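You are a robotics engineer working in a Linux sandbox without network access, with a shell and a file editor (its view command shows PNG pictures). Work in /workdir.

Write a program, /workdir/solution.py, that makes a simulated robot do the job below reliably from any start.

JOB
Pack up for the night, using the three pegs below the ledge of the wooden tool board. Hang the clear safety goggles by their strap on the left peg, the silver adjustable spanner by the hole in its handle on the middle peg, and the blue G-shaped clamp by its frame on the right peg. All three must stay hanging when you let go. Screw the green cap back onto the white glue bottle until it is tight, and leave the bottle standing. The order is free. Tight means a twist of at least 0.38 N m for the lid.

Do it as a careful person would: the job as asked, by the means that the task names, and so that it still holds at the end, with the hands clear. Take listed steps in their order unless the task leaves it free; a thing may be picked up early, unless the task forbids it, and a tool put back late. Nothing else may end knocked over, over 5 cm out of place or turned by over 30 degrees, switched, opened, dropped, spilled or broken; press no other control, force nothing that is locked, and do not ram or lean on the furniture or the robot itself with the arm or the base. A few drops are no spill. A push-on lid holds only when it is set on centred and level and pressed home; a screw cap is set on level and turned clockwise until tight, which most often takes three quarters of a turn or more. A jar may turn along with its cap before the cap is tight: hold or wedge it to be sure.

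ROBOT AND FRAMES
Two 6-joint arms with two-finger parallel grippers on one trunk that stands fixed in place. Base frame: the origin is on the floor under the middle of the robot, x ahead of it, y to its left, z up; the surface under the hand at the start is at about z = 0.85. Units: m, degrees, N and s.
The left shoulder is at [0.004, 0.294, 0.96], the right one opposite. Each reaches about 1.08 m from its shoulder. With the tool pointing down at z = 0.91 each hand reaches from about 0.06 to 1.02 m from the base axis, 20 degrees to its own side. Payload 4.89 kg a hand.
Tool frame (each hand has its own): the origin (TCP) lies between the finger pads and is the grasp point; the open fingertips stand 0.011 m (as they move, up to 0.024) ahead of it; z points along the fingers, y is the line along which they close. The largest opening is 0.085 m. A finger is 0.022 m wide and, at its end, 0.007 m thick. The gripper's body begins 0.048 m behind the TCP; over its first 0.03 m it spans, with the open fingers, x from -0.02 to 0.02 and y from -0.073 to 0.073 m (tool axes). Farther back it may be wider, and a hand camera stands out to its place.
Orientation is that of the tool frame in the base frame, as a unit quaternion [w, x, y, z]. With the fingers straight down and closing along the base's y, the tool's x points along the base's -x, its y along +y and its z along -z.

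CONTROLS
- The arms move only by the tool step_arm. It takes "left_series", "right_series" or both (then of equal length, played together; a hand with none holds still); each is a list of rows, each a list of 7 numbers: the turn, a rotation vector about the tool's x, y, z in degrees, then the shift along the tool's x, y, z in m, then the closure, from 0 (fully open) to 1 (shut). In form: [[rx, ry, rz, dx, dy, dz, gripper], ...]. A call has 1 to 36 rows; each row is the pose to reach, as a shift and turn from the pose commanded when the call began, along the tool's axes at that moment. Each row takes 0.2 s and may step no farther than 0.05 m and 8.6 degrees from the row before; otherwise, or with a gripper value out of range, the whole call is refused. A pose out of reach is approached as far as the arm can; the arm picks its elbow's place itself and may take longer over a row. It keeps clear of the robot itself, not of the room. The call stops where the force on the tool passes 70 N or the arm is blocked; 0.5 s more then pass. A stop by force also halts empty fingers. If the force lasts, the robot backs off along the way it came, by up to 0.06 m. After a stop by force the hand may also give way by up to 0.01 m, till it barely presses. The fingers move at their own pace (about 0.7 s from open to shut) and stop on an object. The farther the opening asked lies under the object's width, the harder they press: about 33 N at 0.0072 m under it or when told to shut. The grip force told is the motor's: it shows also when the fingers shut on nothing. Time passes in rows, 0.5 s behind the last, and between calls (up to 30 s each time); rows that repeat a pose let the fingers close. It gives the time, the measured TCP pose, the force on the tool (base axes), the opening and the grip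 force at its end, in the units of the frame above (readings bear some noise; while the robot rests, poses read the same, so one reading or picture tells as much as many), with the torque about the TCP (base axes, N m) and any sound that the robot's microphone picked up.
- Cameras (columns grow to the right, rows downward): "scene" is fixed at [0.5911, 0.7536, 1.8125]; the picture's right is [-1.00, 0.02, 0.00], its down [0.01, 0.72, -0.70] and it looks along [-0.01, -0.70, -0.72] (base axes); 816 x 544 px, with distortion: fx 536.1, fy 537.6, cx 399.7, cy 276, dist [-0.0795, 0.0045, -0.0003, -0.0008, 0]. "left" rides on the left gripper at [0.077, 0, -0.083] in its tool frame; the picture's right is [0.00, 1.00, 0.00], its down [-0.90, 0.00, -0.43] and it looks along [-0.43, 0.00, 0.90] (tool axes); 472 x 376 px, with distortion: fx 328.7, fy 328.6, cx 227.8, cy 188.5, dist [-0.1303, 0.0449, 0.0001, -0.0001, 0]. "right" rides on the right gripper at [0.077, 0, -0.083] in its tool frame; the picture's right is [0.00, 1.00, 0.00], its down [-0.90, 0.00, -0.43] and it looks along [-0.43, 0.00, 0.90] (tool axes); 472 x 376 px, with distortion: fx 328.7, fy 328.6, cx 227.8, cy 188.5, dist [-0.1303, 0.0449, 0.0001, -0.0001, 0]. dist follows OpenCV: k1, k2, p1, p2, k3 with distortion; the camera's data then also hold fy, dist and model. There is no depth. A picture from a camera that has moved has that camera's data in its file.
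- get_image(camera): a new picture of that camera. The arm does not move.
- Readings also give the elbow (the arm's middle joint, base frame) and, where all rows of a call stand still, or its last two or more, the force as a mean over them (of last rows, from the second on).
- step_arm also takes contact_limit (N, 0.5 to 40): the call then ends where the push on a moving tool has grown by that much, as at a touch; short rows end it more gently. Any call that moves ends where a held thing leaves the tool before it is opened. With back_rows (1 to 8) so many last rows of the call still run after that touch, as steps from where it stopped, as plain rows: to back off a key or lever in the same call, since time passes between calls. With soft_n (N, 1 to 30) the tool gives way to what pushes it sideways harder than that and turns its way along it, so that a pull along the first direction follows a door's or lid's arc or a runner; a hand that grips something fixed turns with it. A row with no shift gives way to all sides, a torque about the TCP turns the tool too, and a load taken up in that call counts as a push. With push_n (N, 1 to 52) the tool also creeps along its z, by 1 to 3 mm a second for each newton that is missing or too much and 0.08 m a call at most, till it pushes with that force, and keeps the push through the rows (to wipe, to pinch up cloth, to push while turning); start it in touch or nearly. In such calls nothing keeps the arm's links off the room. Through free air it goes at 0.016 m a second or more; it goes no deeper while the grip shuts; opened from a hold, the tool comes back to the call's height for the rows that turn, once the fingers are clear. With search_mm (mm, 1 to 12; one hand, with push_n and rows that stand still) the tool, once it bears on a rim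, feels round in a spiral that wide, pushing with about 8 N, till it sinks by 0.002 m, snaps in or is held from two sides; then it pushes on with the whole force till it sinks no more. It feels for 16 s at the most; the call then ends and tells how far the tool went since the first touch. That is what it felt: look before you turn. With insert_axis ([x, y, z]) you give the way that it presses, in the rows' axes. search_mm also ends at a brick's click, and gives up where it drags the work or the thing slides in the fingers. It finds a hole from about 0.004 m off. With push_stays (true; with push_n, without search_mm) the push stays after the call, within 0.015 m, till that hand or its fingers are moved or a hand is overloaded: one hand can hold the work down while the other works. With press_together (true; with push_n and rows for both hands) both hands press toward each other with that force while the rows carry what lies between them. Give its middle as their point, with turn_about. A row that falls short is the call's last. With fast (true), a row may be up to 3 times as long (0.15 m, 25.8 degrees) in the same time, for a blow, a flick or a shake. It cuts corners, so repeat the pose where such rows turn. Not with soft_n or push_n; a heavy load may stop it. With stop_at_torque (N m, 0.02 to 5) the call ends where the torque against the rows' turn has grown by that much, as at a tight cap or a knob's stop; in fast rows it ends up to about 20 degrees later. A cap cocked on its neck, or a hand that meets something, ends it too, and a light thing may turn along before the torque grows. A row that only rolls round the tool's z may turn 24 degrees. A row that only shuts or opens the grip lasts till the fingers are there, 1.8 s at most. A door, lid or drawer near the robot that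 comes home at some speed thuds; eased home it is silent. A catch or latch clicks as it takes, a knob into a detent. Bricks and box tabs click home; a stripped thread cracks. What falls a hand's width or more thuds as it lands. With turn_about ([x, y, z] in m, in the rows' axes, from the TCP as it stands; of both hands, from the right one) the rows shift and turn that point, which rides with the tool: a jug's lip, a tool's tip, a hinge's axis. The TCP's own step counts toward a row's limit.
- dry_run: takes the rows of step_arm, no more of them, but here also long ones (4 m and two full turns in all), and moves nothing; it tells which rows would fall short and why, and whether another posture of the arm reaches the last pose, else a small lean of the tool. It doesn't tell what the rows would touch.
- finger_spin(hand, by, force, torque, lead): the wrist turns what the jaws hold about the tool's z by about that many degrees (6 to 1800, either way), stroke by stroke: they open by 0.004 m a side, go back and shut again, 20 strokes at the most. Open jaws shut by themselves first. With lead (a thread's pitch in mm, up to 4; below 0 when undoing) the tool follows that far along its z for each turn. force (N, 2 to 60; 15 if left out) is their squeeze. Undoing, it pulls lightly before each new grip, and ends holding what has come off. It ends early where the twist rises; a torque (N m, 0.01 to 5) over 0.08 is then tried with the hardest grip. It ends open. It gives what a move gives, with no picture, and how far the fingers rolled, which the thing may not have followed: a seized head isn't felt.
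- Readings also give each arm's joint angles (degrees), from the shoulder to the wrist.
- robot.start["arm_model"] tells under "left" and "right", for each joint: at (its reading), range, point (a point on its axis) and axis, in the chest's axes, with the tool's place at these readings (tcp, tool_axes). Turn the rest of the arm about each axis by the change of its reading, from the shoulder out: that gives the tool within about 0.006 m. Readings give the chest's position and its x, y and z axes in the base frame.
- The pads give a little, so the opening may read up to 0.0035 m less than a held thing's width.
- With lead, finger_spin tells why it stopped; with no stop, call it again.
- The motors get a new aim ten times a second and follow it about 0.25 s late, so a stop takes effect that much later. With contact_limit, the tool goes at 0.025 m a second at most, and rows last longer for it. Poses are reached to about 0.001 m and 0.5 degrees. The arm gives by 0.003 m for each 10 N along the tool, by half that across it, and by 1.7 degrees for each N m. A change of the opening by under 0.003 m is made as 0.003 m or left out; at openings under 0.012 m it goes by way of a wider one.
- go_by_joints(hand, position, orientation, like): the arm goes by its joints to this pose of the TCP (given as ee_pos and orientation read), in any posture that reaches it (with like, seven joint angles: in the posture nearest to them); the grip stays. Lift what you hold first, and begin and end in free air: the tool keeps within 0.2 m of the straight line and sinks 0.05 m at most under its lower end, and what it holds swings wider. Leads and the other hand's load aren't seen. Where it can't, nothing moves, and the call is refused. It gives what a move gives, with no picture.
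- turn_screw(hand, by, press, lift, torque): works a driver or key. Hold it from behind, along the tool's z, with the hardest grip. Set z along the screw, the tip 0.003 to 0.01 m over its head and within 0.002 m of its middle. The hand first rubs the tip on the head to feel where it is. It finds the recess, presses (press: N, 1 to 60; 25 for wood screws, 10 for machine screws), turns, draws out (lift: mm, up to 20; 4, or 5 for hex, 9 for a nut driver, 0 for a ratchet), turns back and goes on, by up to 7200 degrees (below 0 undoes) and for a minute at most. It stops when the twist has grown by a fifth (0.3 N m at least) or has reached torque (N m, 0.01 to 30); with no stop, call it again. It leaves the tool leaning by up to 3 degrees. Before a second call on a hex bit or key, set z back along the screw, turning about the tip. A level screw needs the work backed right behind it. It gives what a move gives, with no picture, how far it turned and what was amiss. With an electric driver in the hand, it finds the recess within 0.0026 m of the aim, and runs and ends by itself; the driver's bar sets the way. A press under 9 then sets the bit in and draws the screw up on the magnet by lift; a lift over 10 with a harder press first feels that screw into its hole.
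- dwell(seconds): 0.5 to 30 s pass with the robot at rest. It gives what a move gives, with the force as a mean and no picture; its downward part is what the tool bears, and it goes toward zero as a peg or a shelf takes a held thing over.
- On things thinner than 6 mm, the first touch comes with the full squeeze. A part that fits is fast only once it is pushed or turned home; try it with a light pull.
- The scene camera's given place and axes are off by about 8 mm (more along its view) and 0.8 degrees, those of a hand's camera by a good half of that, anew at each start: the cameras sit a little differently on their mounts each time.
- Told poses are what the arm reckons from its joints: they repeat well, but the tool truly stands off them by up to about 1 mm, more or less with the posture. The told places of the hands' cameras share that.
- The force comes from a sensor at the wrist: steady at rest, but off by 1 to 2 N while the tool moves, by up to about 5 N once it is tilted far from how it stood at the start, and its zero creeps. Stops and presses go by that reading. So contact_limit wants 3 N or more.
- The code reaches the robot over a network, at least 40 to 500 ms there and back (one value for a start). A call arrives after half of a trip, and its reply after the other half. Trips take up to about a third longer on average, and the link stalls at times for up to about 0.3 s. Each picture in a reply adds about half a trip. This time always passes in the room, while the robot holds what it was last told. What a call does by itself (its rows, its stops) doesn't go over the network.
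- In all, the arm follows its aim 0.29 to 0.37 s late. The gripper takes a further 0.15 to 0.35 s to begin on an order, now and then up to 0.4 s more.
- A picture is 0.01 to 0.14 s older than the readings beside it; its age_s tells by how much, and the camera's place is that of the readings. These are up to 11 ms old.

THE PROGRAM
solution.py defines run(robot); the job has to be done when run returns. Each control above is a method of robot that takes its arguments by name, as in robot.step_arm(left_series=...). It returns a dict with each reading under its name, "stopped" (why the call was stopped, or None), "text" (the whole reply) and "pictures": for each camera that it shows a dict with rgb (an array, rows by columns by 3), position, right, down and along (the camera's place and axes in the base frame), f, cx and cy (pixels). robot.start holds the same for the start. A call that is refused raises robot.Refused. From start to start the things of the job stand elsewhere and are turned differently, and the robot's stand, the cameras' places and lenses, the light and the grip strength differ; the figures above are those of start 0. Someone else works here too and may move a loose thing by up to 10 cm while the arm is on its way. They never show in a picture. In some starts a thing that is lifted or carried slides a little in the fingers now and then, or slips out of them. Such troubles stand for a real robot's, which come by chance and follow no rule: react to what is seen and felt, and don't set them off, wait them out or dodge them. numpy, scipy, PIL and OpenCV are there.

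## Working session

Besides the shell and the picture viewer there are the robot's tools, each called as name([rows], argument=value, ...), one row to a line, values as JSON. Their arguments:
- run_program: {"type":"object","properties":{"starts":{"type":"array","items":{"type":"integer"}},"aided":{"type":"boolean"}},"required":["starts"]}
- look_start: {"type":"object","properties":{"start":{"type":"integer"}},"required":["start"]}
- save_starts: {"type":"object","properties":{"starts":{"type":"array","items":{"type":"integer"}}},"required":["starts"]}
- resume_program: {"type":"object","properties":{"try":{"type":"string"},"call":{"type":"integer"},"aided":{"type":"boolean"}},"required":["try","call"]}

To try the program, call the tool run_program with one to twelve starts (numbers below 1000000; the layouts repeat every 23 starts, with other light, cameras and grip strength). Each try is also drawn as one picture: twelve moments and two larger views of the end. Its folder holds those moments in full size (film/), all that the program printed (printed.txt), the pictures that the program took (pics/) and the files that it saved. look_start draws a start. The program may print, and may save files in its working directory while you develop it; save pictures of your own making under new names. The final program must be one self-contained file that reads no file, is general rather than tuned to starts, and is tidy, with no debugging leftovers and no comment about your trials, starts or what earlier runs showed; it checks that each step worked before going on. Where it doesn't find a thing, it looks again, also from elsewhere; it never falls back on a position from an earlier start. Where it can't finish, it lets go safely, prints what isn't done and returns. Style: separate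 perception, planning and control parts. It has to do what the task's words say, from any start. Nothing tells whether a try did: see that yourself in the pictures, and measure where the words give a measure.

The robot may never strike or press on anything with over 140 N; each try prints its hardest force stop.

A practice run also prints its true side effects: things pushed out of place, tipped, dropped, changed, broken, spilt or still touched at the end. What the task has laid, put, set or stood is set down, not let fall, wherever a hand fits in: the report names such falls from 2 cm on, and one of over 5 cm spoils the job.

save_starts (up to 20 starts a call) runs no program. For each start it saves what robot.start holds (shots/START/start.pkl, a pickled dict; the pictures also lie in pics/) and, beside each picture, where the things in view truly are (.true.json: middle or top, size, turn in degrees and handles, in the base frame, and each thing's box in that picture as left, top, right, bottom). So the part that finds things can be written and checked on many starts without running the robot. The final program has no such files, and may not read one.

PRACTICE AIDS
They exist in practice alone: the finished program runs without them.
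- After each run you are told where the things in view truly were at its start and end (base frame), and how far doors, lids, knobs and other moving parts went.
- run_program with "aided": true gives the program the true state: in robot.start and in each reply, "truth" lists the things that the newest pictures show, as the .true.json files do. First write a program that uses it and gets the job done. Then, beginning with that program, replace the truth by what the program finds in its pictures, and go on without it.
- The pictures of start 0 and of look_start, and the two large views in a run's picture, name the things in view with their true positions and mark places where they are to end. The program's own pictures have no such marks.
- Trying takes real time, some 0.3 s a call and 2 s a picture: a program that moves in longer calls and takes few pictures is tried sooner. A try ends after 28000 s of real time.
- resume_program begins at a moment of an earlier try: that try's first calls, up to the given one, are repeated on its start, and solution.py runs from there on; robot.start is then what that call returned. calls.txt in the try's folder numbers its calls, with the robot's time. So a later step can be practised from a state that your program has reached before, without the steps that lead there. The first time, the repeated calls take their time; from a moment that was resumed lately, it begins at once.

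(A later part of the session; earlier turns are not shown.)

```bash
cd /workdir && cat src/80_job.py
```

```text
# ======================================================================================
# Control: the job
# ======================================================================================

BENCH_GUESS = 0.85
ATTEMPTS = 10
TIGHT, TWIST_AIMED_AT = 0.42, 0.52          # N m; tight is 0.38, and the reading has some noise
SHAPES = {shape.name: shape for shape in (BOTTLE, CAP, GOGGLES, SPANNER, CLAMP)}
# The score of locate() from which a sighting counts as the thing.
LEAST_MATCH = {"bottle": 0.8, "cap": 1.15, "goggles": 0.75, "spanner": 0.92, "clamp": 0.92}
LEAST_OUTLINE = 0.45        # the share of its outline that shows a thing to be in a place
LEAST_HANGING = 0.35        # likewise before the plain board
THREAD_DEPTH = 0.0095       # how far the cap goes over the neck before the thread bears it
LEAST_TURN = 150            # a cap that gets stiff sooner than this sits cocked


class Job:
    def __init__(self, robot):
        self.robot = robot  # DEV
        self.refused = robot.Refused
        self.arms = [Arm(robot, hand) for hand in HANDS]
        self.left, self.right = self.arms
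        # A step that is tried again is tried a little differently.
        self.view_offsets = itertools.cycle(0.025 * np.array([0 * X, Y, Z - Y, X, Z - X]))
        self.aim_offsets = itertools.cycle(0.0006 * np.array([0 * X, 0 * X, X, Y, -X, -Y]))
        self.room = None
        self.lost = {}          # where the things were last known to be that have gone missing
        self.cap_on = None      # the tool's pose on the cap, once that sits on the neck

    def other(self, arm):
        return self.right if arm is self.left else self.left

    def nearer_first(self, point):
        return self.arms if point[1] > 0 else self.arms[::-1]

    # ---- getting about ----------------------------------------------------------------

    def obstacles(self, arm, but=()):
        return np.r_[self.room.balls(but), self.other(arm).balls()]

    def travel_to_joints(self, arm, goal):
        if np.abs(arm.q - goal).max() > 1:
            arm.follow(plan_route(arm.kinematics, arm.q, goal, arm.carried(),
                                  self.obstacles(arm), self.room))

    def travel(self, arm, T):
        goal = arm.kinematics.reach(T)
        if goal is None:
            raise Setback(f"a pose is out of the {arm.hand} arm's reach")
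        self.travel_to_joints(arm, goal)
        arm.move(T)

    def withdraw(self, arm):
        """Bring the hand straight back from the board, or straight up from the bench."""
        ahead = self.room.before_pegs(arm.T[:3, 3])
        if ahead < STAND_OFF - 0.01 and arm.T[2, 2] > -0.7:
            arm.move(shifted(arm.T, (STAND_OFF - ahead) * self.room.pegs[1][:3, 2]), step=0.01)
        elif arm.T[2, 3] < self.room.bench_z + TRAVEL_HEIGHT - 0.03:
            arm.move(self.room.over(arm.T, TRAVEL_HEIGHT), step=0.02)

    def park(self, arm):
        self.withdraw(arm)
        self.travel_to_joints(arm, PARK)

    def engage(self, arm):
        """Give one arm the bench to itself."""
        self.park(self.other(arm))

    # ---- looking ----------------------------------------------------------------------

    def views_from(self, arm, poses, offset):
        """A view from each of the poses that the arm reaches; they lie high above everything."""
        views = []
        for T in poses:
            goal = arm.kinematics.reach(shifted(T, offset))
            if goal is not None:
                arm.follow(joint_path([arm.q, goal]))
                views.append(arm.look())
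        return views

    def survey(self):
        """Calibrate both cameras, and find the bench, the pegs and the things."""
        board_views, bench_views, heights = [], [], []
        offset = next(self.view_offsets)
        self.right.follow(joint_path([self.right.q, PARK]))
        for arm, side in zip(self.arms, (1, -1)):
            board, bench = (self.views_from(arm, poses, offset)
                            for poses in survey_poses(side, BENCH_GUESS))
            arm.follow(joint_path([arm.q, PARK]))
            arm.mount, marks = calibrate(bench, BENCH_GUESS)
            for view in board + bench:
                view.mount = arm.mount
            board_views += board
            bench_views += bench
            heights.extend(marks)
            self.robot.note("mount", arm.hand, arm.mount[:3, 3], np.median(marks), len(marks))  # DEV
        if len(heights) < 50:
            raise Setback("the top of the bench is not to be seen")
        self.room = Room(np.median(heights), find_pegs(board_views))
        self.robot.note("pegs", [p[:3, 3] for p in self.room.pegs])  # DEV
        for name in SHAPES:
            self.recognise(name, bench_views, (0.15, -0.65), (0.7, 0.55))

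    def recognise(self, name, views, low, high):
        """Note where the views show a thing between two corners; tells whether they do."""
        sighting = locate(views, SHAPES[name], self.room.bench_z, low, high)
        self.robot.note("found", name, sighting.score, sighting.shape.flipped, T=sighting.T)  # DEV
        if sighting.score > LEAST_MATCH[name]:
            self.room.things[name] = sighting
        return sighting.score > LEAST_MATCH[name]

    def view_from_above(self, arms, point, height):
        """A view down on a point, by the first of the arms that can get there."""
        for arm in arms:
            upright = arm.T[2, 2] < -0.9
            own = [np.degrees(np.arctan2(arm.T[1, 0], arm.T[0, 0]))] if upright else []
            for yaw in own + [180, 135, 225]:
                goal = arm.kinematics.reach(looking_down(point, height, yaw))
                if goal is not None:
                    self.engage(arm)
                    self.withdraw(arm)
                    self.travel_to_joints(arm, goal)
                    return arm.look()
        return None

    def look_for(self, name):
        """Find a thing anew: round where it was, and failing that all over the bench."""
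        if name in self.room.things:
            self.lost[name] = self.room.things[name].middle
        around = self.lost.get(name)
        areas = [] if around is None else [(around[:2] - 0.22, around[:2] + 0.22, [
            around[:2] + offset for offset in ((0.07, 0.06), (-0.07, 0.0), (0.03, -0.08))])]
        back = self.room.pegs[1][0, 3]
        for near, far in ((back - 0.78, back - 0.35), (back - 0.45, back + 0.05)):
            areas.append(((near, -0.7), (far, 0.65), [
                (near + depth, y) for y in (0.4, 0.15, -0.15, -0.4) for depth in (0.12, 0.27)]))
        for low, high, spots in areas:
            offset = next(self.view_offsets)
            views = [self.view_from_above(self.nearer_first(spot if len(spots) > 3 else around),
                                          np.r_[spot, self.room.bench_z] + offset, 0.44)
                     for spot in spots]
            if any(views) and self.recognise(name, [view for view in views if view], low, high):
                return
        self.room.things.pop(name, None)
        raise Setback(f"there is no sign of the {name}")

    def still_there(self, name, view):
        """Measure a thing afresh in a view; tells whether it is about where it was."""
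        before = self.room.things[name]
        now = measure_on_bench([view], before)
        self.robot.note("still", name, now.score, np.linalg.norm(now.middle - before.middle), T=now.T)  # DEV
        if now.score < LEAST_OUTLINE or np.linalg.norm(now.middle - before.middle) > 0.012:
            return False
        self.room.things[name] = now
        return True

    def check_bottle(self, arms):
        """Make sure where the bottle stands: it is tall, and easily knocked over."""
        for _ in range(3):
            if "bottle" in self.room.things:
                neck = apply(self.room.things["bottle"].T, [0, 0, NECK_HEIGHT])
                view = self.view_from_above(arms, neck, 0.21)
                if view and self.still_there("bottle", view):
                    return
            self.look_for("bottle")
        raise Setback("the bottle's neck is not to be seen")

    # ---- picking up and putting back --------------------------------------------------

    def choose_grasp(self, name, arms):
        """The arm for a thing, with the clearance and the grasp that plan_pick gives it."""
        sighting, peg, plans = self.room.things[name], self.room.pegs[HANDLING[name].peg], []
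        for arm in arms:
            plan = plan_pick(arm.kinematics, arm.mount, sighting, self.room)
            if plan and (name == "cap"
                         or plan_hang(arm.kinematics, peg, sighting.shape, plan[2]) is not None):
                plans.append((arm, *plan))
                if plan[0] > PICK_MARGIN and np.allclose(plan[1], plan[2]):
                    return plans[-1]
        if not plans:
            raise Setback(f"neither hand can get at the {name}")
        return max(plans, key=lambda plan: plan[1])

    def come_down_to(self, name, arms):
        """Bring the open fingers to just above a thing, wherever it is by now."""
        confirmed = False       # it was doubted once, and a new search found it in the same place
        for _ in range(ATTEMPTS):
            if name not in self.room.things:
                self.look_for(name)
            arm, margin, coming, grasp = self.choose_grasp(name, arms)
            bottle, hand = self.room.things.get("bottle"), self.room.things[name].T @ coming
            if bottle is None or apart(bottle.balls, placed(hand, hand_balls(OPEN))) < 0.12:
                self.check_bottle([arm, self.other(arm)])
                arm, margin, coming, grasp = self.choose_grasp(name, arms)
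            self.engage(arm)
            self.robot.note("plan", name, arm.hand, margin, np.allclose(coming, grasp))  # DEV
            T = self.room.things[name].T @ coming
            if margin < PICK_MARGIN and self.make_room(name, T, margin):
                continue
            arm.opening = HANDLING[name].opening
            self.travel(arm, self.room.over(T, TRAVEL_HEIGHT))
            for height in (0.11, 0.03, None):
                if not self.still_there(name, arm.look()) and not confirmed:
                    break
                if height is None:
                    return arm, coming, grasp
                arm.move(shifted(self.room.things[name].T @ coming, height * Z), step=0.02)
            doubted = self.room.things[name]
            self.withdraw(arm)
            self.look_for(name)
            confirmed = np.linalg.norm(self.room.things[name].middle - doubted.middle) < 0.006
        raise Setback(f"each look shows the {name} in another place")

    def make_room(self, name, T, margin):
        """Set the bottle aside if it is in the way of a grasp at T; tells whether it was."""
        turns = range(0, 91, 15) if SHAPES[name].round else [0]
        blocked = np.concatenate([placed(shifted(T @ pose(rot(Z, turn)), lift * Z),
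                                         hand_balls(HANDLING[name].opening))
                                  for turn in turns for lift in (0, 0.03, 0.06)])
        bottle = self.room.things["bottle"]
        if apart(blocked, bottle.balls) < PICK_MARGIN + 0.002:
            self.move_bottle(plan_bottle_place(self.room, blocked))
            return True
        if margin < 0:
            raise Setback(f"there is no room for the fingers round the {name}")
        return False

    def pick_up(self, name, arms):
        arm, coming, grasp = self.come_down_to(name, arms)
        sighting, how = self.room.things[name], HANDLING[name]
        T = sighting.T @ coming
        touched = arm.feel(shifted(T, 0.004 * Z), step=0.003) or arm.feel(shifted(T, -0.006 * Z))
        self.robot.note("touch", name, touched, arm.T[:3, 3] - T[:3, 3])  # DEV
        if not touched or arm.T[2, 3] > T[2, 3] + 0.006:
            self.room.barred.append(T)
            raise Setback(f"the fingers did not come down on the bench round the {name}")
        # The fingertips reach further as they shut; they are to end up just clear of the bench.
        rise = fingertips(np.mean(how.widths)) - fingertips(how.opening) + how.ground_gap
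        T = shifted(T, (arm.T[2, 3] + rise - T[2, 3]) * Z)
        arm.move(T)
        if sighting.shape.round:
            # Shutting twice, a quarter turn apart, puts the cap on the tool's axis.
            arm.grip(2 * CAP_RADIUS - 0.001)
            arm.grip(how.opening)
            arm.move(T @ QUARTER_TURN)
            grasp = grasp @ QUARTER_TURN
        grasp = shifted(grasp, rise * Z)
        arm.take(Load(sighting.shape, grasp, arm.T @ inverse(grasp)))
        self.robot.note("took", name, arm.gap, self.robot.last[arm.hand + "_grip_force"])  # DEV
        del self.room.things[name]
        arm.move(shifted(arm.T, 0.03 * Z), step=0.008)
        arm.move(self.room.over(arm.T, CARRY_HEIGHT), step=0.025)
        return arm

    def put_back(self, arm):
        """Set the load down where it was taken from."""
        load, name = arm.load, arm.load.shape.name
        self.withdraw(arm)
        T = load.source @ load.grasp
        self.travel(arm, self.room.over(T, CARRY_HEIGHT))
        arm.move(shifted(T, 0.05 * Z))
        arm.feel(shifted(T, -0.004 * Z), step=0.002)
        arm.release(HANDLING[name].opening)
        self.room.things[name] = Sighting(load.shape, load.source)
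        self.withdraw(arm)

    # ---- hanging ----------------------------------------------------------------------

    def check_load(self, arm):
        """See how the load lies in the fingers by now; returns the view."""
        view = arm.look()
        grasp, share = measure_in_hand(view, arm.load.shape, arm.load.grasp)
        D = inverse(arm.load.grasp) @ grasp  # DEV
        self.robot.note("inhand", arm.load.shape.name, share, D[:3, 3], np.degrees(rotvec(D[:3, :3])), arm.gap, T=view.tool @ inverse(grasp))  # DEV
        if share < LEAST_OUTLINE:
            self.put_back(arm)
            raise Setback("the load does not lie in the fingers as it should")
        arm.load.grasp = grasp
        return view

    def plan_for_load(self, arm):
        load = arm.load
        peg = self.room.pegs[HANDLING[load.shape.name].peg]
        hung = plan_hang(arm.kinematics, peg, load.shape, load.grasp, arm.q[5])
        if hung is None:
            self.put_back(arm)
            raise Setback("the peg is out of reach with this grasp")
        return peg, hung

    def bring_to_peg(self, arm):
        """Carry the load to before its peg; returns the peg, and the pose to hang it in."""
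        how = HANDLING[arm.load.shape.name]
        for _ in range(2):
            peg, hung = self.plan_for_load(arm)
            away = shifted(hung, (how.depth + STAND_OFF) * peg[:3, 2]) @ arm.load.grasp
            self.robot.note("hang", arm.load.shape.name, arm.hand, np.degrees(rotvec((inverse(peg) @ hung)[:3, :3])), arm.kinematics.reach(hung @ arm.load.grasp))  # DEV
            self.travel(arm, shifted(away, 0.02 * peg[:3, 1]))
< truncated lines 300-327 >
    def pass_over_peg(self, arm, peg, hung):
        """Pass a wide opening over the peg."""
        shape, grasp = arm.load.shape, arm.load.grasp
        T = hung @ pose(p=-entry_point(shape)) @ grasp
        arm.move(shifted(T, (HANDLING[shape.name].depth + 0.03) * peg[:3, 2]), step=0.02)
        self.check_load(arm)
        T = hung @ pose(p=-entry_point(shape)) @ arm.load.grasp
        arm.move(shifted(T, (HANDLING[shape.name].depth + 0.02) * peg[:3, 2]), step=0.01)
        if arm.feel(T, step=0.002) and gap_between(arm.T, T)[0] > 0.01:
            raise Setback(f"the {shape.name} met something on the way onto the peg")
        arm.move(shifted(arm.T, hung[:3, :3] @ (entry_point(shape) * [0.6, 1, 1])), step=0.004)

    def thread_spanner(self, arm, peg, hung):
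        """Thread the spanner's hole, which is hardly wider than the peg; returns its pose there."""
        depth, out = HANDLING["spanner"].depth, peg[:3, 2]
        views = []
        for side in (1, -1):
            beside = shifted(hung, (depth + 0.03) * out + 0.028 * side * peg[:3, 1])
            arm.move(beside @ arm.load.grasp)
            views.append(self.check_load(arm))
        tip = measure_peg(views, peg) @ pose(p=next(self.aim_offsets))
        self.robot.note("thread", tip[:3, 3] - peg[:3, 3])  # DEV
        grasp = arm.load.grasp
        on_tip = pose(hung[:3, :3], tip[:3, 3]) @ grasp
        start = shifted(on_tip, 0.011 * out)
        arm.move(start, step=0.012)
        before = arm.look()
        self.robot.note("miss", apply(inverse(tip), (arm.sensed @ inverse(grasp))[:3, 3])[:2], arm.readings)  # DEV
        for deep, step in ((0.004, 0.001), (depth, 0.002)):
            goal = shifted(on_tip, -deep * out)
            for _ in range(3):          # a mere graze of the peg stops the hand, too
                if not arm.feel(goal, force=5.0, step=step):
                    break
                self.robot.note("graze", gap_between(arm.T, goal)[0])  # DEV
            # A peg that misses the hole takes little force to swing the spanner in the fingers.
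            unmoved = spanner_unmoved(before, arm.look(), grasp)
            self.robot.note("went", deep - gap_between(arm.T, goal)[0], 0.0 if unmoved else 0.009, apply(inverse(tip), (arm.sensed @ inverse(grasp))[:3, 3]))  # DEV
            if not unmoved or gap_between(arm.T, goal)[0] > 0.003 + 0.4 * deep:
                arm.move(start, step=0.003)
                self.withdraw(arm)
                self.check_load(arm)
                self.put_back(arm)
                raise Setback("the spanner's hole did not go onto the peg")
        return arm.T @ inverse(grasp)

    def lower_onto_peg(self, arm, peg, hung):
        """Lower the load till the peg bears it; returns its pose there."""
        start = arm.T
        if not arm.feel(shifted(hung @ arm.load.grasp, -0.012 * peg[:3, 0]), force=3.0):
            arm.move(start, step=0.005)
            raise Setback(f"the peg did not take the {arm.load.shape.name}")
        self.robot.note("lowered", arm.load.shape.name, apply(inverse(peg), (arm.T @ inverse(arm.load.grasp))[:3, 3]))  # DEV
        return arm.T @ inverse(arm.load.grasp)

    def check_hanging(self, arm, shape, hung, peg):
        """See that a thing that was let go at the pose hung is still there."""
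        natural = pose(peg[:3, :3] @ rot(Y, -PEG_RISE) @ rot(Z, natural_roll(shape)), hung[:3, 3])
        for sideways in (0, 0.04, -0.08):
            arm.move(shifted(arm.T, sideways * peg[:3, 1]))
            arm.wait(1.5)
            T, share = measure_hanging(arm.look(), shape, natural)
            self.robot.note("hanging", shape.name, share, apply(inverse(peg), T[:3, 3]), T=T)  # DEV
            if share > LEAST_HANGING and gap_between(T, hung)[0] < 0.025:
                return
        self.lost[shape.name] = peg[:3, 3] + 0.1 * peg[:3, 2]
        raise Setback(f"the {shape.name} did not stay on the peg")

    # ---- the bottle and its cap -------------------------------------------------------

    def grip_bottle(self, *places):
        """Take hold of the bottle with the left hand, while the right one watches it."""
        holder, watcher = self.left, self.right
        for _ in range(3):
            self.check_bottle([watcher])
            bottle = self.room.things["bottle"]
            before, hold = plan_bottle_hold(holder.kinematics, [bottle.T[:3, 3], *places],
                                            self.obstacles(holder, ["bottle"]), self.room)
            self.robot.note("hold", holder.kinematics.reach(hold))  # DEV
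            holder.opening = OPEN
            self.travel(holder, before)
            if not self.still_there("bottle", watcher.look()):
                continue
            hold = shifted(hold, self.room.things["bottle"].T[:3, 3] - bottle.T[:3, 3])
            bottle = self.room.things["bottle"]
            if holder.feel(hold, step=0.004) or not self.still_there("bottle", watcher.look()):
                holder.move(before, step=0.01)
                continue
            holder.grip(0.064)
            holder.take(Load(BOTTLE, inverse(bottle.T) @ holder.T, bottle.T), 0.05)
            self.robot.note("took", "bottle", holder.gap)  # DEV
            del self.room.things["bottle"]
            return
        raise Setback("each look shows the bottle in another place")

    def let_go_of_bottle(self):
        holder = self.left
        T = holder.T @ inverse(holder.load.grasp)
        self.room.things["bottle"] = Sighting(BOTTLE, pose(p=[*T[:2, 3], self.room.bench_z]))
        holder.release(OPEN)
        holder.move(shifted(holder.T, -0.085 * unit(holder.T[:3, 2] * [1, 1, 0])), step=0.008)
        self.park(holder)

    def move_bottle(self, place):
        self.grip_bottle(place)
        holder = self.left
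        there = shifted(holder.T, (place - holder.load.source[:3, 3]) * [1, 1, 0])
        self.robot.note("aside", there[:3, 3] - holder.T[:3, 3])  # DEV
        holder.move(shifted(holder.T, 0.006 * Z), shifted(there, 0.006 * Z), step=0.003)
        holder.feel(shifted(there, -0.004 * Z), force=3.0, step=0.0007)
        self.let_go_of_bottle()

    def find_neck(self, arm):
        """The middle of the held bottle's mouth, seen from opposite sides so that errors cancel."""
        bottle = Sighting(BOTTLE, self.left.load.source)
        above = bottle.T[:3, 3] + (NECK_HEIGHT + 0.075) * Z
        last = arm.kinematics.limits[5, 0] + 10
        q = arm.kinematics.reach(frame(-Z, -X, above))
        yaw = 180 + q[5] - last
        found = []
        for turn in (180, 0):
            self.travel(arm, frame(-Z, heading(yaw - turn), above))
            seen = measure_on_bench([arm.look()], bottle)
            self.robot.note("neck", seen.score, T=seen.T)  # DEV
            if seen.score < LEAST_OUTLINE:
                raise Setback("the bottle's neck is not to be seen")
            found.append(apply(seen.T, [0, 0, NECK_HEIGHT]))
        return np.mean(found, 0)

    def seat_cap(self, arm, neck):
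        """Set the cap down over the neck; tells whether it came to rest on the thread."""
        load = arm.load
        on_rim = frame(-Z, arm.T[:3, 0], neck + load.grasp[2, 3] * Z)
        arm.move(shifted(on_rim, 0.012 * Z), step=0.015)
        arm.move(shifted(on_rim, 0.011 * Z))
        if not arm.feel(shifted(on_rim, -0.022 * Z), force=5.0):
            return False
        self.robot.note("seat", arm.T[:3, 3] - on_rim[:3, 3])  # DEV
        seated = shifted(on_rim, -THREAD_DEPTH * Z)
        if gap_between(arm.T, seated)[0] > 0.0025:
            arm.play([arm.T] * 2, push_n=8, search_mm=6)
            self.robot.note("searched", arm.T[:3, 3] - on_rim[:3, 3])  # DEV
        if arm.T[2, 3] > seated[2, 3] + 0.003:
            return False
        if gap_between(arm.T, seated)[0] > 0.0025:
            # The cap had slid in the fingers: grip it anew, in line with the neck.
            arm.release(HANDLING["cap"].opening)
            self.cap_on = seated
            arm.move(seated, step=0.003)
            arm.take(load)
        return True

    def turn_cap(self, arm, degrees, step, **options):
        """Turn the cap clockwise; returns how far it went, and whether the twist stopped it."""
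        before = arm.q[5]
        count = int(np.ceil(abs(degrees) / step))
        stopped = arm.play([arm.T @ pose(rot(Z, degrees * (i + 1) / count)) for i in range(count)],
                           **options)
        return arm.q[5] - before, stopped is not None

    def wrist_room(self, arm):
        return arm.kinematics.limits[5, 1] - arm.q[5]

    def regrip_cap(self, arm, room):
        """Take a new grip that leaves the wrist room to turn; returns the twist read in between."""
        load = arm.load
        arm.release(0.042)
        self.turn_cap(arm, min(self.wrist_room(arm) - room, 0), 20)
        idle = arm.moment[2]
        arm.take(load)
        return idle

    def put_cap_on(self, arm):
        """Set the cap on the held bottle, and run it down the thread till it gets stiff."""
        if not arm.load:
            self.pick_up("cap", [arm])
        if not self.left.load:
            self.grip_bottle()
        if not self.seat_cap(arm, self.find_neck(arm)):
            self.take_cap_off(arm, 0)
            raise Setback("the cap would not go over the neck")
        self.cap_on = arm.T
        turned, stiff = 0, False
        while not stiff and turned < 1200:
            if self.wrist_room(arm) < 30:
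                self.regrip_cap(arm, 300)
            went, stiff = self.turn_cap(arm, min(self.wrist_room(arm) - 3, 160), 8,
                                        push_n=6, stop_at_torque=0.2)
            turned += went
            self.robot.note("turned", turned, stiff, arm.T[:3, 3] - self.cap_on[:3, 3])  # DEV
        if turned < LEAST_TURN or not stiff:
            self.take_cap_off(arm, turned if stiff else 0)
            raise Setback("the cap does not run down the thread")
        self.cap_on = arm.T

    def take_cap_off(self, arm, turned):
        """Turn the cap back, and set it down on the bench to be gripped level again."""
        self.turn_cap(arm, -turned - 5, 8)
        if arm.feel(shifted(arm.T, 0.025 * Z), force=8.0):
            raise Setback("the cap is stuck on the neck")
        self.cap_on = None
        self.withdraw(arm)
        self.let_go_of_bottle()
        self.put_back(arm)

    def take_cap_again(self, arm):
        """Grip the cap where it sits on the neck."""
        T, self.cap_on = self.cap_on, None
        T = frame(-Z, -X, T[:3, 3])
        arm.opening = HANDLING["cap"].opening
        self.travel(arm, shifted(T, 0.07 * Z))
        arm.feel(T, step=0.003)
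        self.lost["cap"] = T[:3, 3]
        arm.take(Load(CAP, grasps(CAP, arm.mount)[0], T))
        self.cap_on = T

    def tighten_cap(self, arm):
        """Turn the cap on in small steps, till the wrist feels that it is tight."""
        idle, twist = self.regrip_cap(arm, 65), 0
        for _ in range(20):
            self.turn_cap(arm, 3, 3)
            twist = max(twist, arm.moment[2] - idle)
            self.robot.note("twist", arm.moment[2] - idle)  # DEV
            if twist > TWIST_AIMED_AT:
                break
        self.turn_cap(arm, -1.5, 2)
        self.robot.note("eased", arm.moment[2] - idle)  # DEV
        if twist < TIGHT:
            raise Setback("the cap does not get tight")

    def close_bottle(self):
        """Screw the cap onto the bottle, which the other hand holds, till it is tight."""
        arm = self.right
        if self.cap_on is None:
            self.put_cap_on(arm)
        elif self.left.load:
            self.take_cap_again(arm)
        if arm.load:
            self.tighten_cap(arm)
            arm.release(HANDLING["cap"].opening)
            self.withdraw(arm)
            self.let_go_of_bottle()
        self.check_closed(arm)

    def check_closed(self, arm):
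        """See that the bottle stands, with the cap on it."""
        bottle = self.room.things["bottle"].T[:3, 3]
        cap = Sighting(CAP, pose(p=bottle + CLOSED_HEIGHT * Z - CAP_HEIGHT * Z))
        view = self.view_from_above([arm], cap.T[:3, 3], 0.21)
        self.robot.note("closed", view and measure_on_bench([view], cap).score)  # DEV
        if view and measure_on_bench([view], cap).score < LEAST_OUTLINE:
            self.cap_on = None
            raise Setback("the bottle does not stand with the cap on")

    # ---- the whole --------------------------------------------------------------------

    def recover(self):
        """After a setback: forget a load that is gone, and bring the hands into free air."""
        for arm in self.arms[::-1]:
            name = arm.load.shape.name if arm.load else None
            if arm.has_lost_load():
                self.lost[name] = (arm.T @ inverse(arm.load.grasp))[:3, 3]
                arm.load = None
            elif name == "bottle":
                if self.cap_on is None:
                    self.let_go_of_bottle()
                continue
            elif name == "cap" and self.cap_on is not None:
                arm.load = None
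            if not arm.load:
                arm.grip(max(arm.gap + 0.015, 0.04))
            self.withdraw(arm)

    def empty_hands(self):
        """Set down whatever is still held."""
        if self.left.load and self.left.load.shape is BOTTLE:
            self.let_go_of_bottle()
        for arm in self.arms:
            if arm.load:
                self.put_back(arm)

    def attempt(self, step, *arguments, tidy_up=None):
        """Try a step till it works; returns None then, or else what stands in its way."""
        for count in range(ATTEMPTS):
            try:
                if count and tidy_up:
                    tidy_up()
                return step(*arguments)
            except (Setback, self.refused, ValueError, LookupError, cv2.error) as setback:
                reason = str(setback)
                print(f"Setback: {reason}.")
                self.robot.note("SETBACK", reason)  # DEV
        return reason

    def carry_out(self):
        """Do the job; returns what is left undone, and why."""
        reason = self.attempt(self.survey)
        if reason:
            return [f"nothing is hung and the bottle is open: {reason}"]
        steps = [(f"hanging the {name}", self.hang, name)
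                 for name in ("goggles", "spanner", "clamp")]
        undone = []
        for what, *step in steps + [("closing the bottle", self.close_bottle)]:
            reason = self.attempt(*step, tidy_up=self.recover)
            if reason:
                undone.append(f"{what}: {reason}")
                self.attempt(self.recover)
                self.attempt(self.empty_hands, tidy_up=self.recover)
        for arm in self.arms:
            self.attempt(self.park, arm)
        return undone


def run(robot):
    robot = Recorder(robot)  # DEV
    undone = Job(robot).carry_out()
    print("Not done: " + "; ".join(undone) if undone else "Done.")
```

```bash
cd /workdir && sed -n 288,330p src/80_job.py && cat src/70_arm.py
```

```text
            self.put_back(arm)
            raise Setback("the peg is out of reach with this grasp")
        return peg, hung

    def bring_to_peg(self, arm):
        """Carry the load to before its peg; returns the peg, and the pose to hang it in."""
        how = HANDLING[arm.load.shape.name]
        for _ in range(2):
            peg, hung = self.plan_for_load(arm)
            away = shifted(hung, (how.depth + STAND_OFF) * peg[:3, 2]) @ arm.load.grasp
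            self.robot.note("hang", arm.load.shape.name, arm.hand, np.degrees(rotvec((inverse(peg) @ hung)[:3, :3])), arm.kinematics.reach(hung @ arm.load.grasp))  # DEV
            self.travel(arm, shifted(away, 0.02 * peg[:3, 1]))
            before = arm.load.grasp
            self.check_load(arm)
            if gap_between(before, arm.load.grasp)[1] < 2:
                break
        return peg, hung

    def hang(self, name):
        """Hang a thing on its peg, and see that it stays."""
        how = HANDLING[name]
        arm = next((arm for arm in self.arms if arm.load), None)
        arm = arm or self.pick_up(name, self.nearer_first(self.room.pegs[how.peg][:3, 3]))
        shape = arm.load.shape
        peg, hung = self.bring_to_peg(arm)
        try:
            if name == "spanner":
                hung = self.thread_spanner(arm, peg, hung)
            else:
                self.pass_over_peg(arm, peg, hung)
            hung = self.lower_onto_peg(arm, peg, hung)
        except Slip:
            # With the peg through it by then, the thing may hang all the same.
            if gap_between(arm.T @ inverse(arm.load.grasp), hung)[0] > 0.045:
                raise
        arm.release(how.opening + 0.01)
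        arm.move(arm.T @ pose(p=[0, 0, -0.045]), step=0.006)
        arm.move(shifted(arm.T, 0.15 * peg[:3, 2] - 0.01 * Z))
        self.check_hanging(arm, shape, hung, peg)

    def pass_over_peg(self, arm, peg, hung):
        """Pass a wide opening over the peg."""
        shape, grasp = arm.load.shape, arm.load.grasp


# ======================================================================================
# Control: one arm
# ======================================================================================

@dataclass
class Load:
    """A thing in the fingers."""

    shape: Shape
    grasp: np.ndarray           # the tool's pose in the thing's frame
    source: np.ndarray          # the thing's pose where it was taken from


class Arm:
    """Moves one arm and its fingers, and reads its sensors."""

    def __init__(self, robot, hand):
        self.robot, self.hand = robot, hand
        self.kinematics = Kinematics(robot.start, hand)
        self.mount = np.eye(4)
        self.bias = np.zeros(3)     # from the told pose to the one that the pictures are placed by
        self.opening = OPEN
        self.load = None
        self.read(robot.start)

    def read(self, reply, aim=None):
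        """Take in the readings; aim is where the tool was sent, if it got there unhindered.

        The joints stop a little off their aim, each time differently, and rows count from the
        aim. So over short moves the tool's pose T is kept as a running mean of the readings.
        """
        w, *xyz = reply[f"{self.hand}_orientation"]
        self.sensed = pose(Rotation.from_quat([*xyz, w]).as_matrix(),
                           reply[f"{self.hand}_ee_pos"] + self.bias)
        short = aim is not None and is_near(self.T, aim, 0.15, 20)
        if short and is_near(aim, self.sensed, 0.0015, 0.5):
            self.readings = min(self.readings + 1, 4)
            self.T = between(aim, self.sensed, 1 / self.readings)
        else:
            self.readings, self.T = 1, self.sensed
        self.q = np.array(reply[f"{self.hand}_joint angles"])[Kinematics.MOVING]
        self.moment = np.array(reply[f"{self.hand}_moment"])
        self.gap = reply[f"{self.hand}_finger_gap"]

    def look(self):
        view = View(self.robot.get_image(camera=self.hand)["pictures"][self.hand], self.mount)
        change = view.tool[:3, 3] - self.sensed[:3, 3]
        self.bias, self.T, self.sensed = self.bias + change, shifted(self.T, change), view.tool
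        self.robot.keep(view, self)  # DEV
        return view

    def wait(self, seconds):
        self.read(self.robot.dwell(seconds=seconds))

    def carried(self):
        """The room that the hand and its load take, in the tool's frame."""
        balls = hand_balls(self.gap)
        return np.r_[balls, placed(inverse(self.load.grasp), self.load.shape.balls)] \
            if self.load else balls

    def balls(self):
        return np.concatenate(self.kinematics.balls(self.q, self.carried()))

    def has_lost_load(self):
        return self.load is not None and self.gap < self.opening + 0.0012

    def play(self, poses, **options):
        """Take the tool through the poses, one to a row. Returns why it stopped early, or None."""
        while poses:
            rows = []
            for T in poses[:36]:
                step = inverse(self.T) @ T
                turn = np.degrees(rotvec(step[:3, :3]))
                if np.linalg.norm(turn) > 165:
                    break
                rows.append([*turn.tolist(), *step[:3, 3].tolist(), float(1 - self.opening / OPEN)])
            aim, poses = poses[len(rows) - 1], poses[len(rows):]
            reply = self.robot.step_arm(**{f"{self.hand}_series": rows}, **options)
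            self.read(reply, None if reply["stopped"] or "push_n" in options else aim)
            if self.has_lost_load():
                raise Slip(f"the {self.load.shape.name} slipped out of the fingers")
            if reply["stopped"]:
                if not options:
                    raise Setback(f"the {self.hand} arm was {reply['stopped']}")
                return reply["stopped"]
        return None

    def move(self, *stops, step=0.03):
        """Go in straight lines through the stops."""
        ends = [self.T, *stops]
        self.play([T for A, B in zip(ends, stops) for T in straight(A, B, step, 7.5)])

    def feel(self, goal, force=4.0, step=0.001):
        """Go slowly towards the goal; tells whether something was touched on the way."""
        return self.play(straight(self.T, goal, step, 2), contact_limit=force) is not None

    def follow(self, path):
        """Go along joint angles that lie close together."""
        poses, rows = [self.kinematics.forward(q) for q in path], [self.T]
        for here, further in zip(poses, poses[1:]):
            if len(straight(rows[-1], further, 0.04, 7.5)) > 1:
                rows.append(here)
        rows.append(poses[-1])
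        self.play([T for A, B in zip(rows, rows[1:]) for T in straight(A, B, 0.045, 8)])
        if np.abs(self.q - path[-1]).max() > 15:
            raise Setback(f"the {self.hand} arm did not get where it was sent")

    def grip(self, opening):
        self.opening = float(np.clip(opening, 0, OPEN))
        self.play([self.T])

    def take(self, load, opening=0.0):
        self.grip(opening)
        least, most = HANDLING[load.shape.name].widths
        if not least < self.gap < most:
            raise Setback(f"the fingers missed the {load.shape.name}")
        self.load = load

    def release(self, opening):
        """Ease the fingers off the load, then open them wide."""
        self.load = None
        self.grip(self.gap + 0.008)
        self.grip(opening)
```

```bash
cd /workdir && cat src/60_planning.py src/50_kinematics.py
```

```text
# ======================================================================================
# Planning: the room, and ways through it
# ======================================================================================

TRAVEL_HEIGHT = 0.27            # of the TCP over the bench: above all that stands on it
CARRY_HEIGHT = 0.34


@dataclass
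class Room:
    """What is known of the surroundings."""

    bench_z: float
    pegs: list
    things: dict = field(default_factory=dict)          # the sightings of what is on the bench
    barred: list = field(default_factory=list)          # grasps that something was in the way of

    # The bench is cluttered towards the board: (distance before the pegs, height kept over it).
    CLUTTER = [(9.0, 0.0), (0.43, 0.03), (0.33, 0.075), (0.06, 9.0)]

    def before_pegs(self, points):
        peg = self.pegs[1]
        return (points - peg[:3, 3]) @ unit(peg[:3, 2] * [1, 1, 0])

    def clearance(self, balls):
        """How far the balls keep off the bench, its clutter and the board."""
        ahead, height = self.before_pegs(balls[:, :3]), balls[:, 2] - self.bench_z
        return min((np.hypot(np.maximum(ahead - front, 0), np.maximum(height - top, 0))
                    - balls[:, 3]).min() for front, top in self.CLUTTER)

    def balls(self, but=()):
        return np.concatenate([np.zeros((0, 4))] + [sighting.balls for name, sighting
                                                    in self.things.items() if name not in but])

    def over(self, T, height):
        return shifted(T, (self.bench_z + height - T[2, 3]) * Z)


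def clearance(kinematics, path, carried, obstacles, room=None):
    """How far an arm keeps off the obstacles, itself and (if given) the room along a path."""
    least = np.inf
    for q in path:
        upper, lower, tool = kinematics.balls(q, carried)
        moving = np.r_[lower, tool]
        least = min(least, apart(np.r_[upper, moving], obstacles), apart(tool, upper),
                    room.clearance(moving) if room else np.inf)
    return least


def joint_path(stops):
    """Joint angles in small steps from each stop to the next."""
    path = [stops[0]]
    for a, b in zip(stops, stops[1:]):
        path.extend(np.linspace(a, b, int(np.abs(b - a).max() / 1.5) + 2)[1:])
    return path


def plan_route(kinematics, start, goal, carried, obstacles, room):
    """Joint angles that lead clear of everything from start to goal."""
    def raised(q, by):
        higher = kinematics.solve(shifted(kinematics.forward(q), by * Z), q)
        return higher if kinematics.allows(higher) else q

    def free(path):
        return clearance(kinematics, path, carried, obstacles, room)

    wanted = min(0.04, 0.8 * free([start, goal]))
    detours = [[], [raised(goal, 0.1)], [raised(start, 0.1)],
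               [raised(start, 0.1), raised(goal, 0.1)], [raised(start, 0.2), raised(goal, 0.2)],
               [raised(start, 0.1), np.r_[PARK[:5], (start[5] + goal[5]) / 2], raised(goal, 0.1)]]
    paths = [joint_path([start, *detour, goal]) for detour in detours]
    margins = []
    for path in paths:
        margins.append(free(path[::2]))
        if margins[-1] >= wanted > 0:
            return path
    if max(margins) < 0.004:
        raise Setback("there is no free way for the arm")
    return paths[np.argmax(margins)]


def camera_pose(target, distance, along, up):
    """The tool's pose that has its camera look along a direction at the target."""
    along = unit(along)
    return frame(along, np.cross(along, up), target - distance * along) @ inverse(CAMERA_ON_TOOL)


def looking_down(point, height, yaw):
    """The upright tool's pose that shows the point from that height, well above the fingers."""
    camera = CAMERA_ON_TOOL[:3, 3]
    return frame(-Z, heading(yaw),
                 point + (height + camera[2]) * Z + (0.27 * height - camera[0]) * heading(yaw))


def survey_poses(side, bench_z):
    """Where a hand (side: 1 left, -1 right) looks first: at the board, and at its half bench.

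    The views of the bench go round it, which is what tells how the camera sits on its mount.
    """
    board = []
    for x, y, z in ((0.55, 0.2, 1.25), (0.58, 0.02, 1.2), (0.66, 0.14, 1.28)):
        along = np.array([1.0 - x, 0, 1.22 - z])
        board.append(camera_pose(np.array([1.0, side * y, 1.22]), 1.0 - x, along, -Z))
    bench = []
    for x, y, yaw, tilt in ((0.42, 0.2, 290, 30), (0.42, 0.12, 250, 0), (0.46, 0.2, 180, 42),
                            (0.42, 0.3, 170, 5), (0.42, 0.25, 90, 20), (0.42, 0.2, 20, 5)):
        up = heading(side * yaw)
        along = -Z - np.tan(np.radians(tilt)) * up
        bench.append(camera_pose(np.array([x, side * y - 0.07, bench_z]), 0.445, along, up))
    return board, bench


# ======================================================================================
# Planning: grasps, and poses at the pegs
# ======================================================================================

@dataclass
class Handling:
    """How a thing is gripped and hung."""

    opening: float              # of the fingers round it
    widths: tuple               # least and most that they read when they hold it
    peg: int = 0
    depth: float = 0.0          # how far it goes onto the peg
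    entry: tuple = (0, 0, 0)    # the middle of its opening, where the peg goes through
    pitch: float = 0.0          # how it leans from square to the peg when it hangs
    roll: float = 0.0           # and how it is turned round the peg
    ground_gap: float = 0.0     # between the bench and the fingertips that grip it


HANDLING = {
    "goggles": Handling(0.034, (0.002, 0.009), 0, 0.034, (-0.022, 0, 0), pitch=-7),
    "spanner": Handling(0.04, (0.015, 0.026), 1, 0.03),
    "clamp": Handling(0.046, (0.018, 0.027), 2, 0.038, (-0.02, -0.006, 0), pitch=-3, roll=-4),
    "cap": Handling(0.05, (0.026, 0.033), ground_gap=0.0013),
    "bottle": Handling(OPEN, (0.053, 0.063)),
}


def grasps(shape, mount):
    """The upright tool's poses in a thing's frame, best first, with the fingertips on the bench."""
    def on_bench(x_axis, point):
        height = fingertips(HANDLING[shape.name].opening) - shape.height
        return frame(-Z, x_axis, [*point[:2], height])

    if shape.name == "spanner":
        # The camera is to look almost straight through the hole.
        return [on_bench(X, [0.006 - (CAMERA_ON_TOOL @ mount)[0, 3], 0])]
    if shape.name == "clamp":
        y = -0.0275 if shape.flipped else 0.0275
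        return [on_bench(X, [x, y]) for x in (-0.06, -0.07, -0.048, -0.038)]
    if shape.name == "goggles":
        spots = [(angle, *strap_point(angle)) for angle in (43, -43, 55, -55, 33, -33)]
        return [on_bench(np.sign(angle) * np.cross(outward, Z), point)
                for angle, point, outward in spots]
    return [on_bench(heading(yaw), [0, 0]) for yaw in range(0, 360, 15)]


def plan_pick(kinematics, mount, sighting, room):
    """The best clearance from the other things, and the grasp that has it. None if out of reach.

    The grasp is given twice: as the hand comes, and as it is once the pads have squared the thing.
    """
    shape, best = sighting.shape, None
    carried, obstacles = hand_balls(HANDLING[shape.name].opening), room.balls(but=[shape.name])
    spare = (HANDLING[shape.name].opening - HANDLING[shape.name].widths[1]) / 2
    for askew, aside in ((0, 0), (8, 0), (-8, 0), (0, spare), (0, -spare)):
        for rank, grasp in enumerate(grasps(shape, mount)):
            coming = grasp @ pose(rot(Z, askew), aside * Y)
            T = sighting.T @ coming
            if any(is_near(T, barred, 0.004, 12) for barred in room.barred):
                continue
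            stops = [room.over(T, TRAVEL_HEIGHT), T]
            path = kinematics.follow(stops + [T @ QUARTER_TURN] if shape.round else stops)
            if path is None:
                continue
            margin = clearance(kinematics, path, carried, obstacles)
            worth = min(margin, 0.03) - (0.0002 if shape.round else 0.002) * rank
            if best is None or worth > best[0]:
                best = worth, margin, coming, grasp
        if best:
            return best[1:]
    return None


PICK_MARGIN = 0.008
QUARTER_TURN = pose(rot(Z, 90))
STAND_OFF = 0.15


def plan_hang(kinematics, peg, shape, grasp, wrist=None):
    """The pose in which to hang a thing: as it hangs by itself, or as near as the arm can.

    Given the wrist's present angle, poses that need a long turn of it count for less.
    """
    how, best = HANDLING[shape.name], (np.inf, None)
    options = itertools.product((0, 5, -5, 8, -8, 12, -12, 17, -17, 24, -24),
                                (0, 3, -3, 6, -6), (0, -3, -6))
    for askew, roll, yaw, pitch in sorted((abs(roll) + 3 * np.hypot(yaw, pitch), roll, yaw, pitch)
                                          for roll, yaw, pitch in options):
        if askew >= best[0]:
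            break
        turn = rot(X, yaw) @ rot(Y, how.pitch + pitch) @ rot(Z, natural_roll(shape) + roll)
        hung = peg @ pose(turn, [0, 0, -how.depth])
        near = shifted(hung, (how.depth + 0.03) * peg[:3, 2])
        stops = [hung, hung @ pose(p=-entry_point(shape)), shifted(near, 0.03 * peg[:3, 1]),
                 shifted(near, -0.03 * peg[:3, 1]),
                 shifted(hung, (how.depth + STAND_OFF) * peg[:3, 2])]
        path = kinematics.follow([T @ grasp for T in stops], 0.1)
        if path:
            cost = askew + (0 if wrist is None else 0.04 * abs(path[0][5] - wrist))
            best = min(best, (cost, hung), key=lambda option: option[0])
    return best[1]


def natural_roll(shape):
    return HANDLING[shape.name].roll * (-1 if shape.flipped else 1)


def entry_point(shape):
    return np.array(HANDLING[shape.name].entry) * [1, -1 if shape.flipped else 1, 1]


def plan_bottle_hold(kinematics, places, obstacles, room):
    """A hold from the side, camera underneath, that works with the bottle at each of the places.

    Returns the tool's poses at the first place: before the bottle, and round it.
    """
    best = None
    for yaw in range(0, 360, 10):
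        z = heading(yaw) - np.tan(np.radians(25)) * Z
        holds = [frame(z, -Z, place + 0.088 * Z - 0.004 * unit(z)) for place in places]
        before = shifted(holds[0], -0.085 * heading(yaw))
        path = kinematics.follow([before, *holds, shifted(holds[-1], -0.085 * heading(yaw))], 0.05)
        if path is None:
            continue
        margin = clearance(kinematics, path, hand_balls(OPEN), obstacles, room)
        wrist = kinematics.chain(path[0])[1][3:5].mean(0)
        # Best is a wrist that keeps high over the bench, on the side away from the other arm.
        worth = (min(margin, 0.015) + 0.1 * min(wrist[2] - room.bench_z, 0.2)
                 - 0.015 * (path[0][4] > 90) - 4e-5 * abs(path[0][2] - 90))
        if margin > 0.003 and (best is None or worth > best[0]):
            best = worth, before, holds[0]
    if best is None:
        raise Setback("there is no room to take hold of the bottle")
    return best[1:]


def plan_bottle_place(room, blocked):
    """The nearest free place for the bottle that is out of the way of the balls in blocked."""
    bottle, others = room.things["bottle"], room.balls(but=["bottle"])
    best = None
    for distance, yaw in itertools.product((0.02, 0.03, 0.045, 0.07, 0.1), range(0, 360, 15)):
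        place = bottle.T[:3, 3] + distance * heading(yaw)
        way = np.linspace(bottle.T[:3, 3], place, 5)[2:]
        balls = [placed(pose(p=point), BOTTLE.balls) for point in way]
        margin = min(apart(balls[-1], blocked) - PICK_MARGIN, *(apart(b, others) for b in balls))
        worth = min(margin, 0.015) - 0.1 * distance - (distance > 0.05) * 0.008
        if margin > 0.004 and 0.48 < room.before_pegs(place) < 0.675:
            if best is None or worth > best[0]:
                best = worth, place
    if best is None:
        raise Setback("there is no free place to set the bottle aside")
    return best[1]


# ======================================================================================
# Planning: the arms and the room they take
# ======================================================================================

OPEN = 0.085
PARK = np.array([-15, -10, 85, 75, 90, 0.0])        # joint angles, out of the other arm's way
WRIST_BEHIND_TCP = 0.242


def fingertips(gap):
    """How far ahead of the TCP the fingertips stand at an opening."""
    return 0.011 + 0.057 * (np.sqrt(1 - ((gap / 2 - 0.005) / 0.057) ** 2) - 0.755)


def hand_balls(gap):
    """The room that the gripper and its camera take, in the tool's frame."""
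    y, tip = gap / 2, fingertips(gap)
    finger = np.r_[*[beads([(x, y + 0.005, tip - 0.006), (x, y + 0.007, tip - 0.035)], 0.008)
                     for x in (-0.005, 0.005)],
                   beads([(0, y + 0.016, tip - 0.05), (0, 0.054, -0.075)], 0.019)]
    return np.r_[finger, finger * [1, -1, 1, 1],
                 beads([(0, -0.018, -0.068), (0, 0.018, -0.068)], 0.022),
                 beads([(0, 0, -0.115), (0, 0, -0.2)], 0.04, 0.5),
                 beads([(-0.044, 0, -0.094), (-0.044, 0, -0.108)], 0.021),
                 beads([(0.05, 0, -0.118), (0.08, 0, -0.099)], (0.012, 0.02))]


def apart(some, others):
    """The least distance between two sets of balls."""
    if not len(some) or not len(others):
        return np.inf
    return (cdist(some[:, :3], others[:, :3]) - some[:, 3:] - others[:, 3]).min()


class Kinematics:
    """Forward and inverse kinematics of one arm, from the robot's own arm model."""

    MOVING = [0, 1, 3, 4, 5, 6]
    SEEDS = [(0, 10, 110, 120, 90, 0), (0, 30, 90, 200, 90, 0), (30, 30, 90, 110, 30, 0)]

    def __init__(self, start, hand):
        model = start["arm_model"][hand]
        chest = pose(np.array(start["chest axes"]).T, start["chest position"])
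        self.zero = np.array(model["at"])[self.MOVING]
        self.limits = np.array(model["range"], float)[self.MOVING] + [2.5, -2.5]
        self.limits[2, 0], self.limits[4] = 14, (15, 165)       # away from the singular postures
        self.points = apply(chest, np.array(model["point"])[self.MOVING])
        self.axes = [unit(chest[:3, :3] @ model["axis"][i]) for i in self.MOVING]
        axes = np.array(model["tool_axes"])
        self.tool = chest @ frame(axes[2], axes[0], model["tcp"])

    def chain(self, q):
        """The tool's pose, and a point on each joint's axis with that axis."""
        R, t, points, axes = np.eye(3), np.zeros(3), [], []
        for point, axis, angle in zip(self.points, self.axes, np.radians(q - self.zero)):
            points.append(R @ point + t)
            axes.append(R @ axis)
            turn = cv2.Rodrigues(axis * angle)[0]
            t, R = t + R @ (point - turn @ point), R @ turn
        return pose(R, t) @ self.tool, np.array(points), np.array(axes)

    def forward(self, q):
        return self.chain(q)[0]

    def solve(self, T, seed):
        """The joint angles nearest to the seed that reach T, limits aside, or None."""
        q = np.array(seed, float)
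        for _ in range(30):
            F, points, axes = self.chain(q)
            error = np.r_[T[:3, 3] - F[:3, 3], 0.3 * rotvec(T[:3, :3] @ F[:3, :3].T)]
            if np.linalg.norm(error) < 1e-4:
                return q
            J = np.r_[np.cross(axes, F[:3, 3] - points).T, 0.3 * axes.T]
            step = J.T @ np.linalg.solve(J @ J.T + 1e-5 * np.eye(6), error)
            q += np.degrees(step) * min(1.0, 0.3 / np.abs(step).max())
        return None

    def allows(self, q):
        return q is not None and ((q > self.limits[:, 0]) & (q < self.limits[:, 1])).all()

    def reach(self, T):
        """Joint angles within the limits that reach T, or None."""
        for seed in np.array(self.SEEDS, float):
            F, _, axes = self.chain(seed)
            seed[5] = np.degrees(rotvec(T[:3, :3] @ F[:3, :3].T) @ axes[5])
            q = self.solve(T, seed)
            if q is not None:
                middle = self.limits.mean(1)
                q = (q - middle + 180) % 360 - 180 + middle
                if self.allows(q):
                    return q
        return None

    def follow(self, poses, step=0.025):
        """Joint angles along straight lines through the poses; None if they lead out of reach."""
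        path = [self.reach(poses[0])]
        for A, B in zip(poses, poses[1:]):
            for T in straight(A, B, step, 10):
                if not self.allows(path[-1]):
                    return None
                path.append(self.solve(T, path[-1]))
        return path if self.allows(path[-1]) else None

    def balls(self, q, carried):
        """The room taken by the upper arm, by the forearm and wrist, and by what is carried."""
        T, (base, shoulder, elbow, forearm, wrist, flange), _ = self.chain(q)
        centre = apply(T, [0, 0, -WRIST_BEHIND_TCP])
        upper = beads([base - 0.1 * Z, base, shoulder, elbow + shoulder - base, elbow], 0.066)
        lower = beads([elbow, forearm, wrist, wrist + 0.2 * (wrist - centre), centre,
                       centre + 0.2 * (centre - flange), flange + 0.2 * (centre - flange)], 0.047)
        return upper, lower, placed(T, carried)
```

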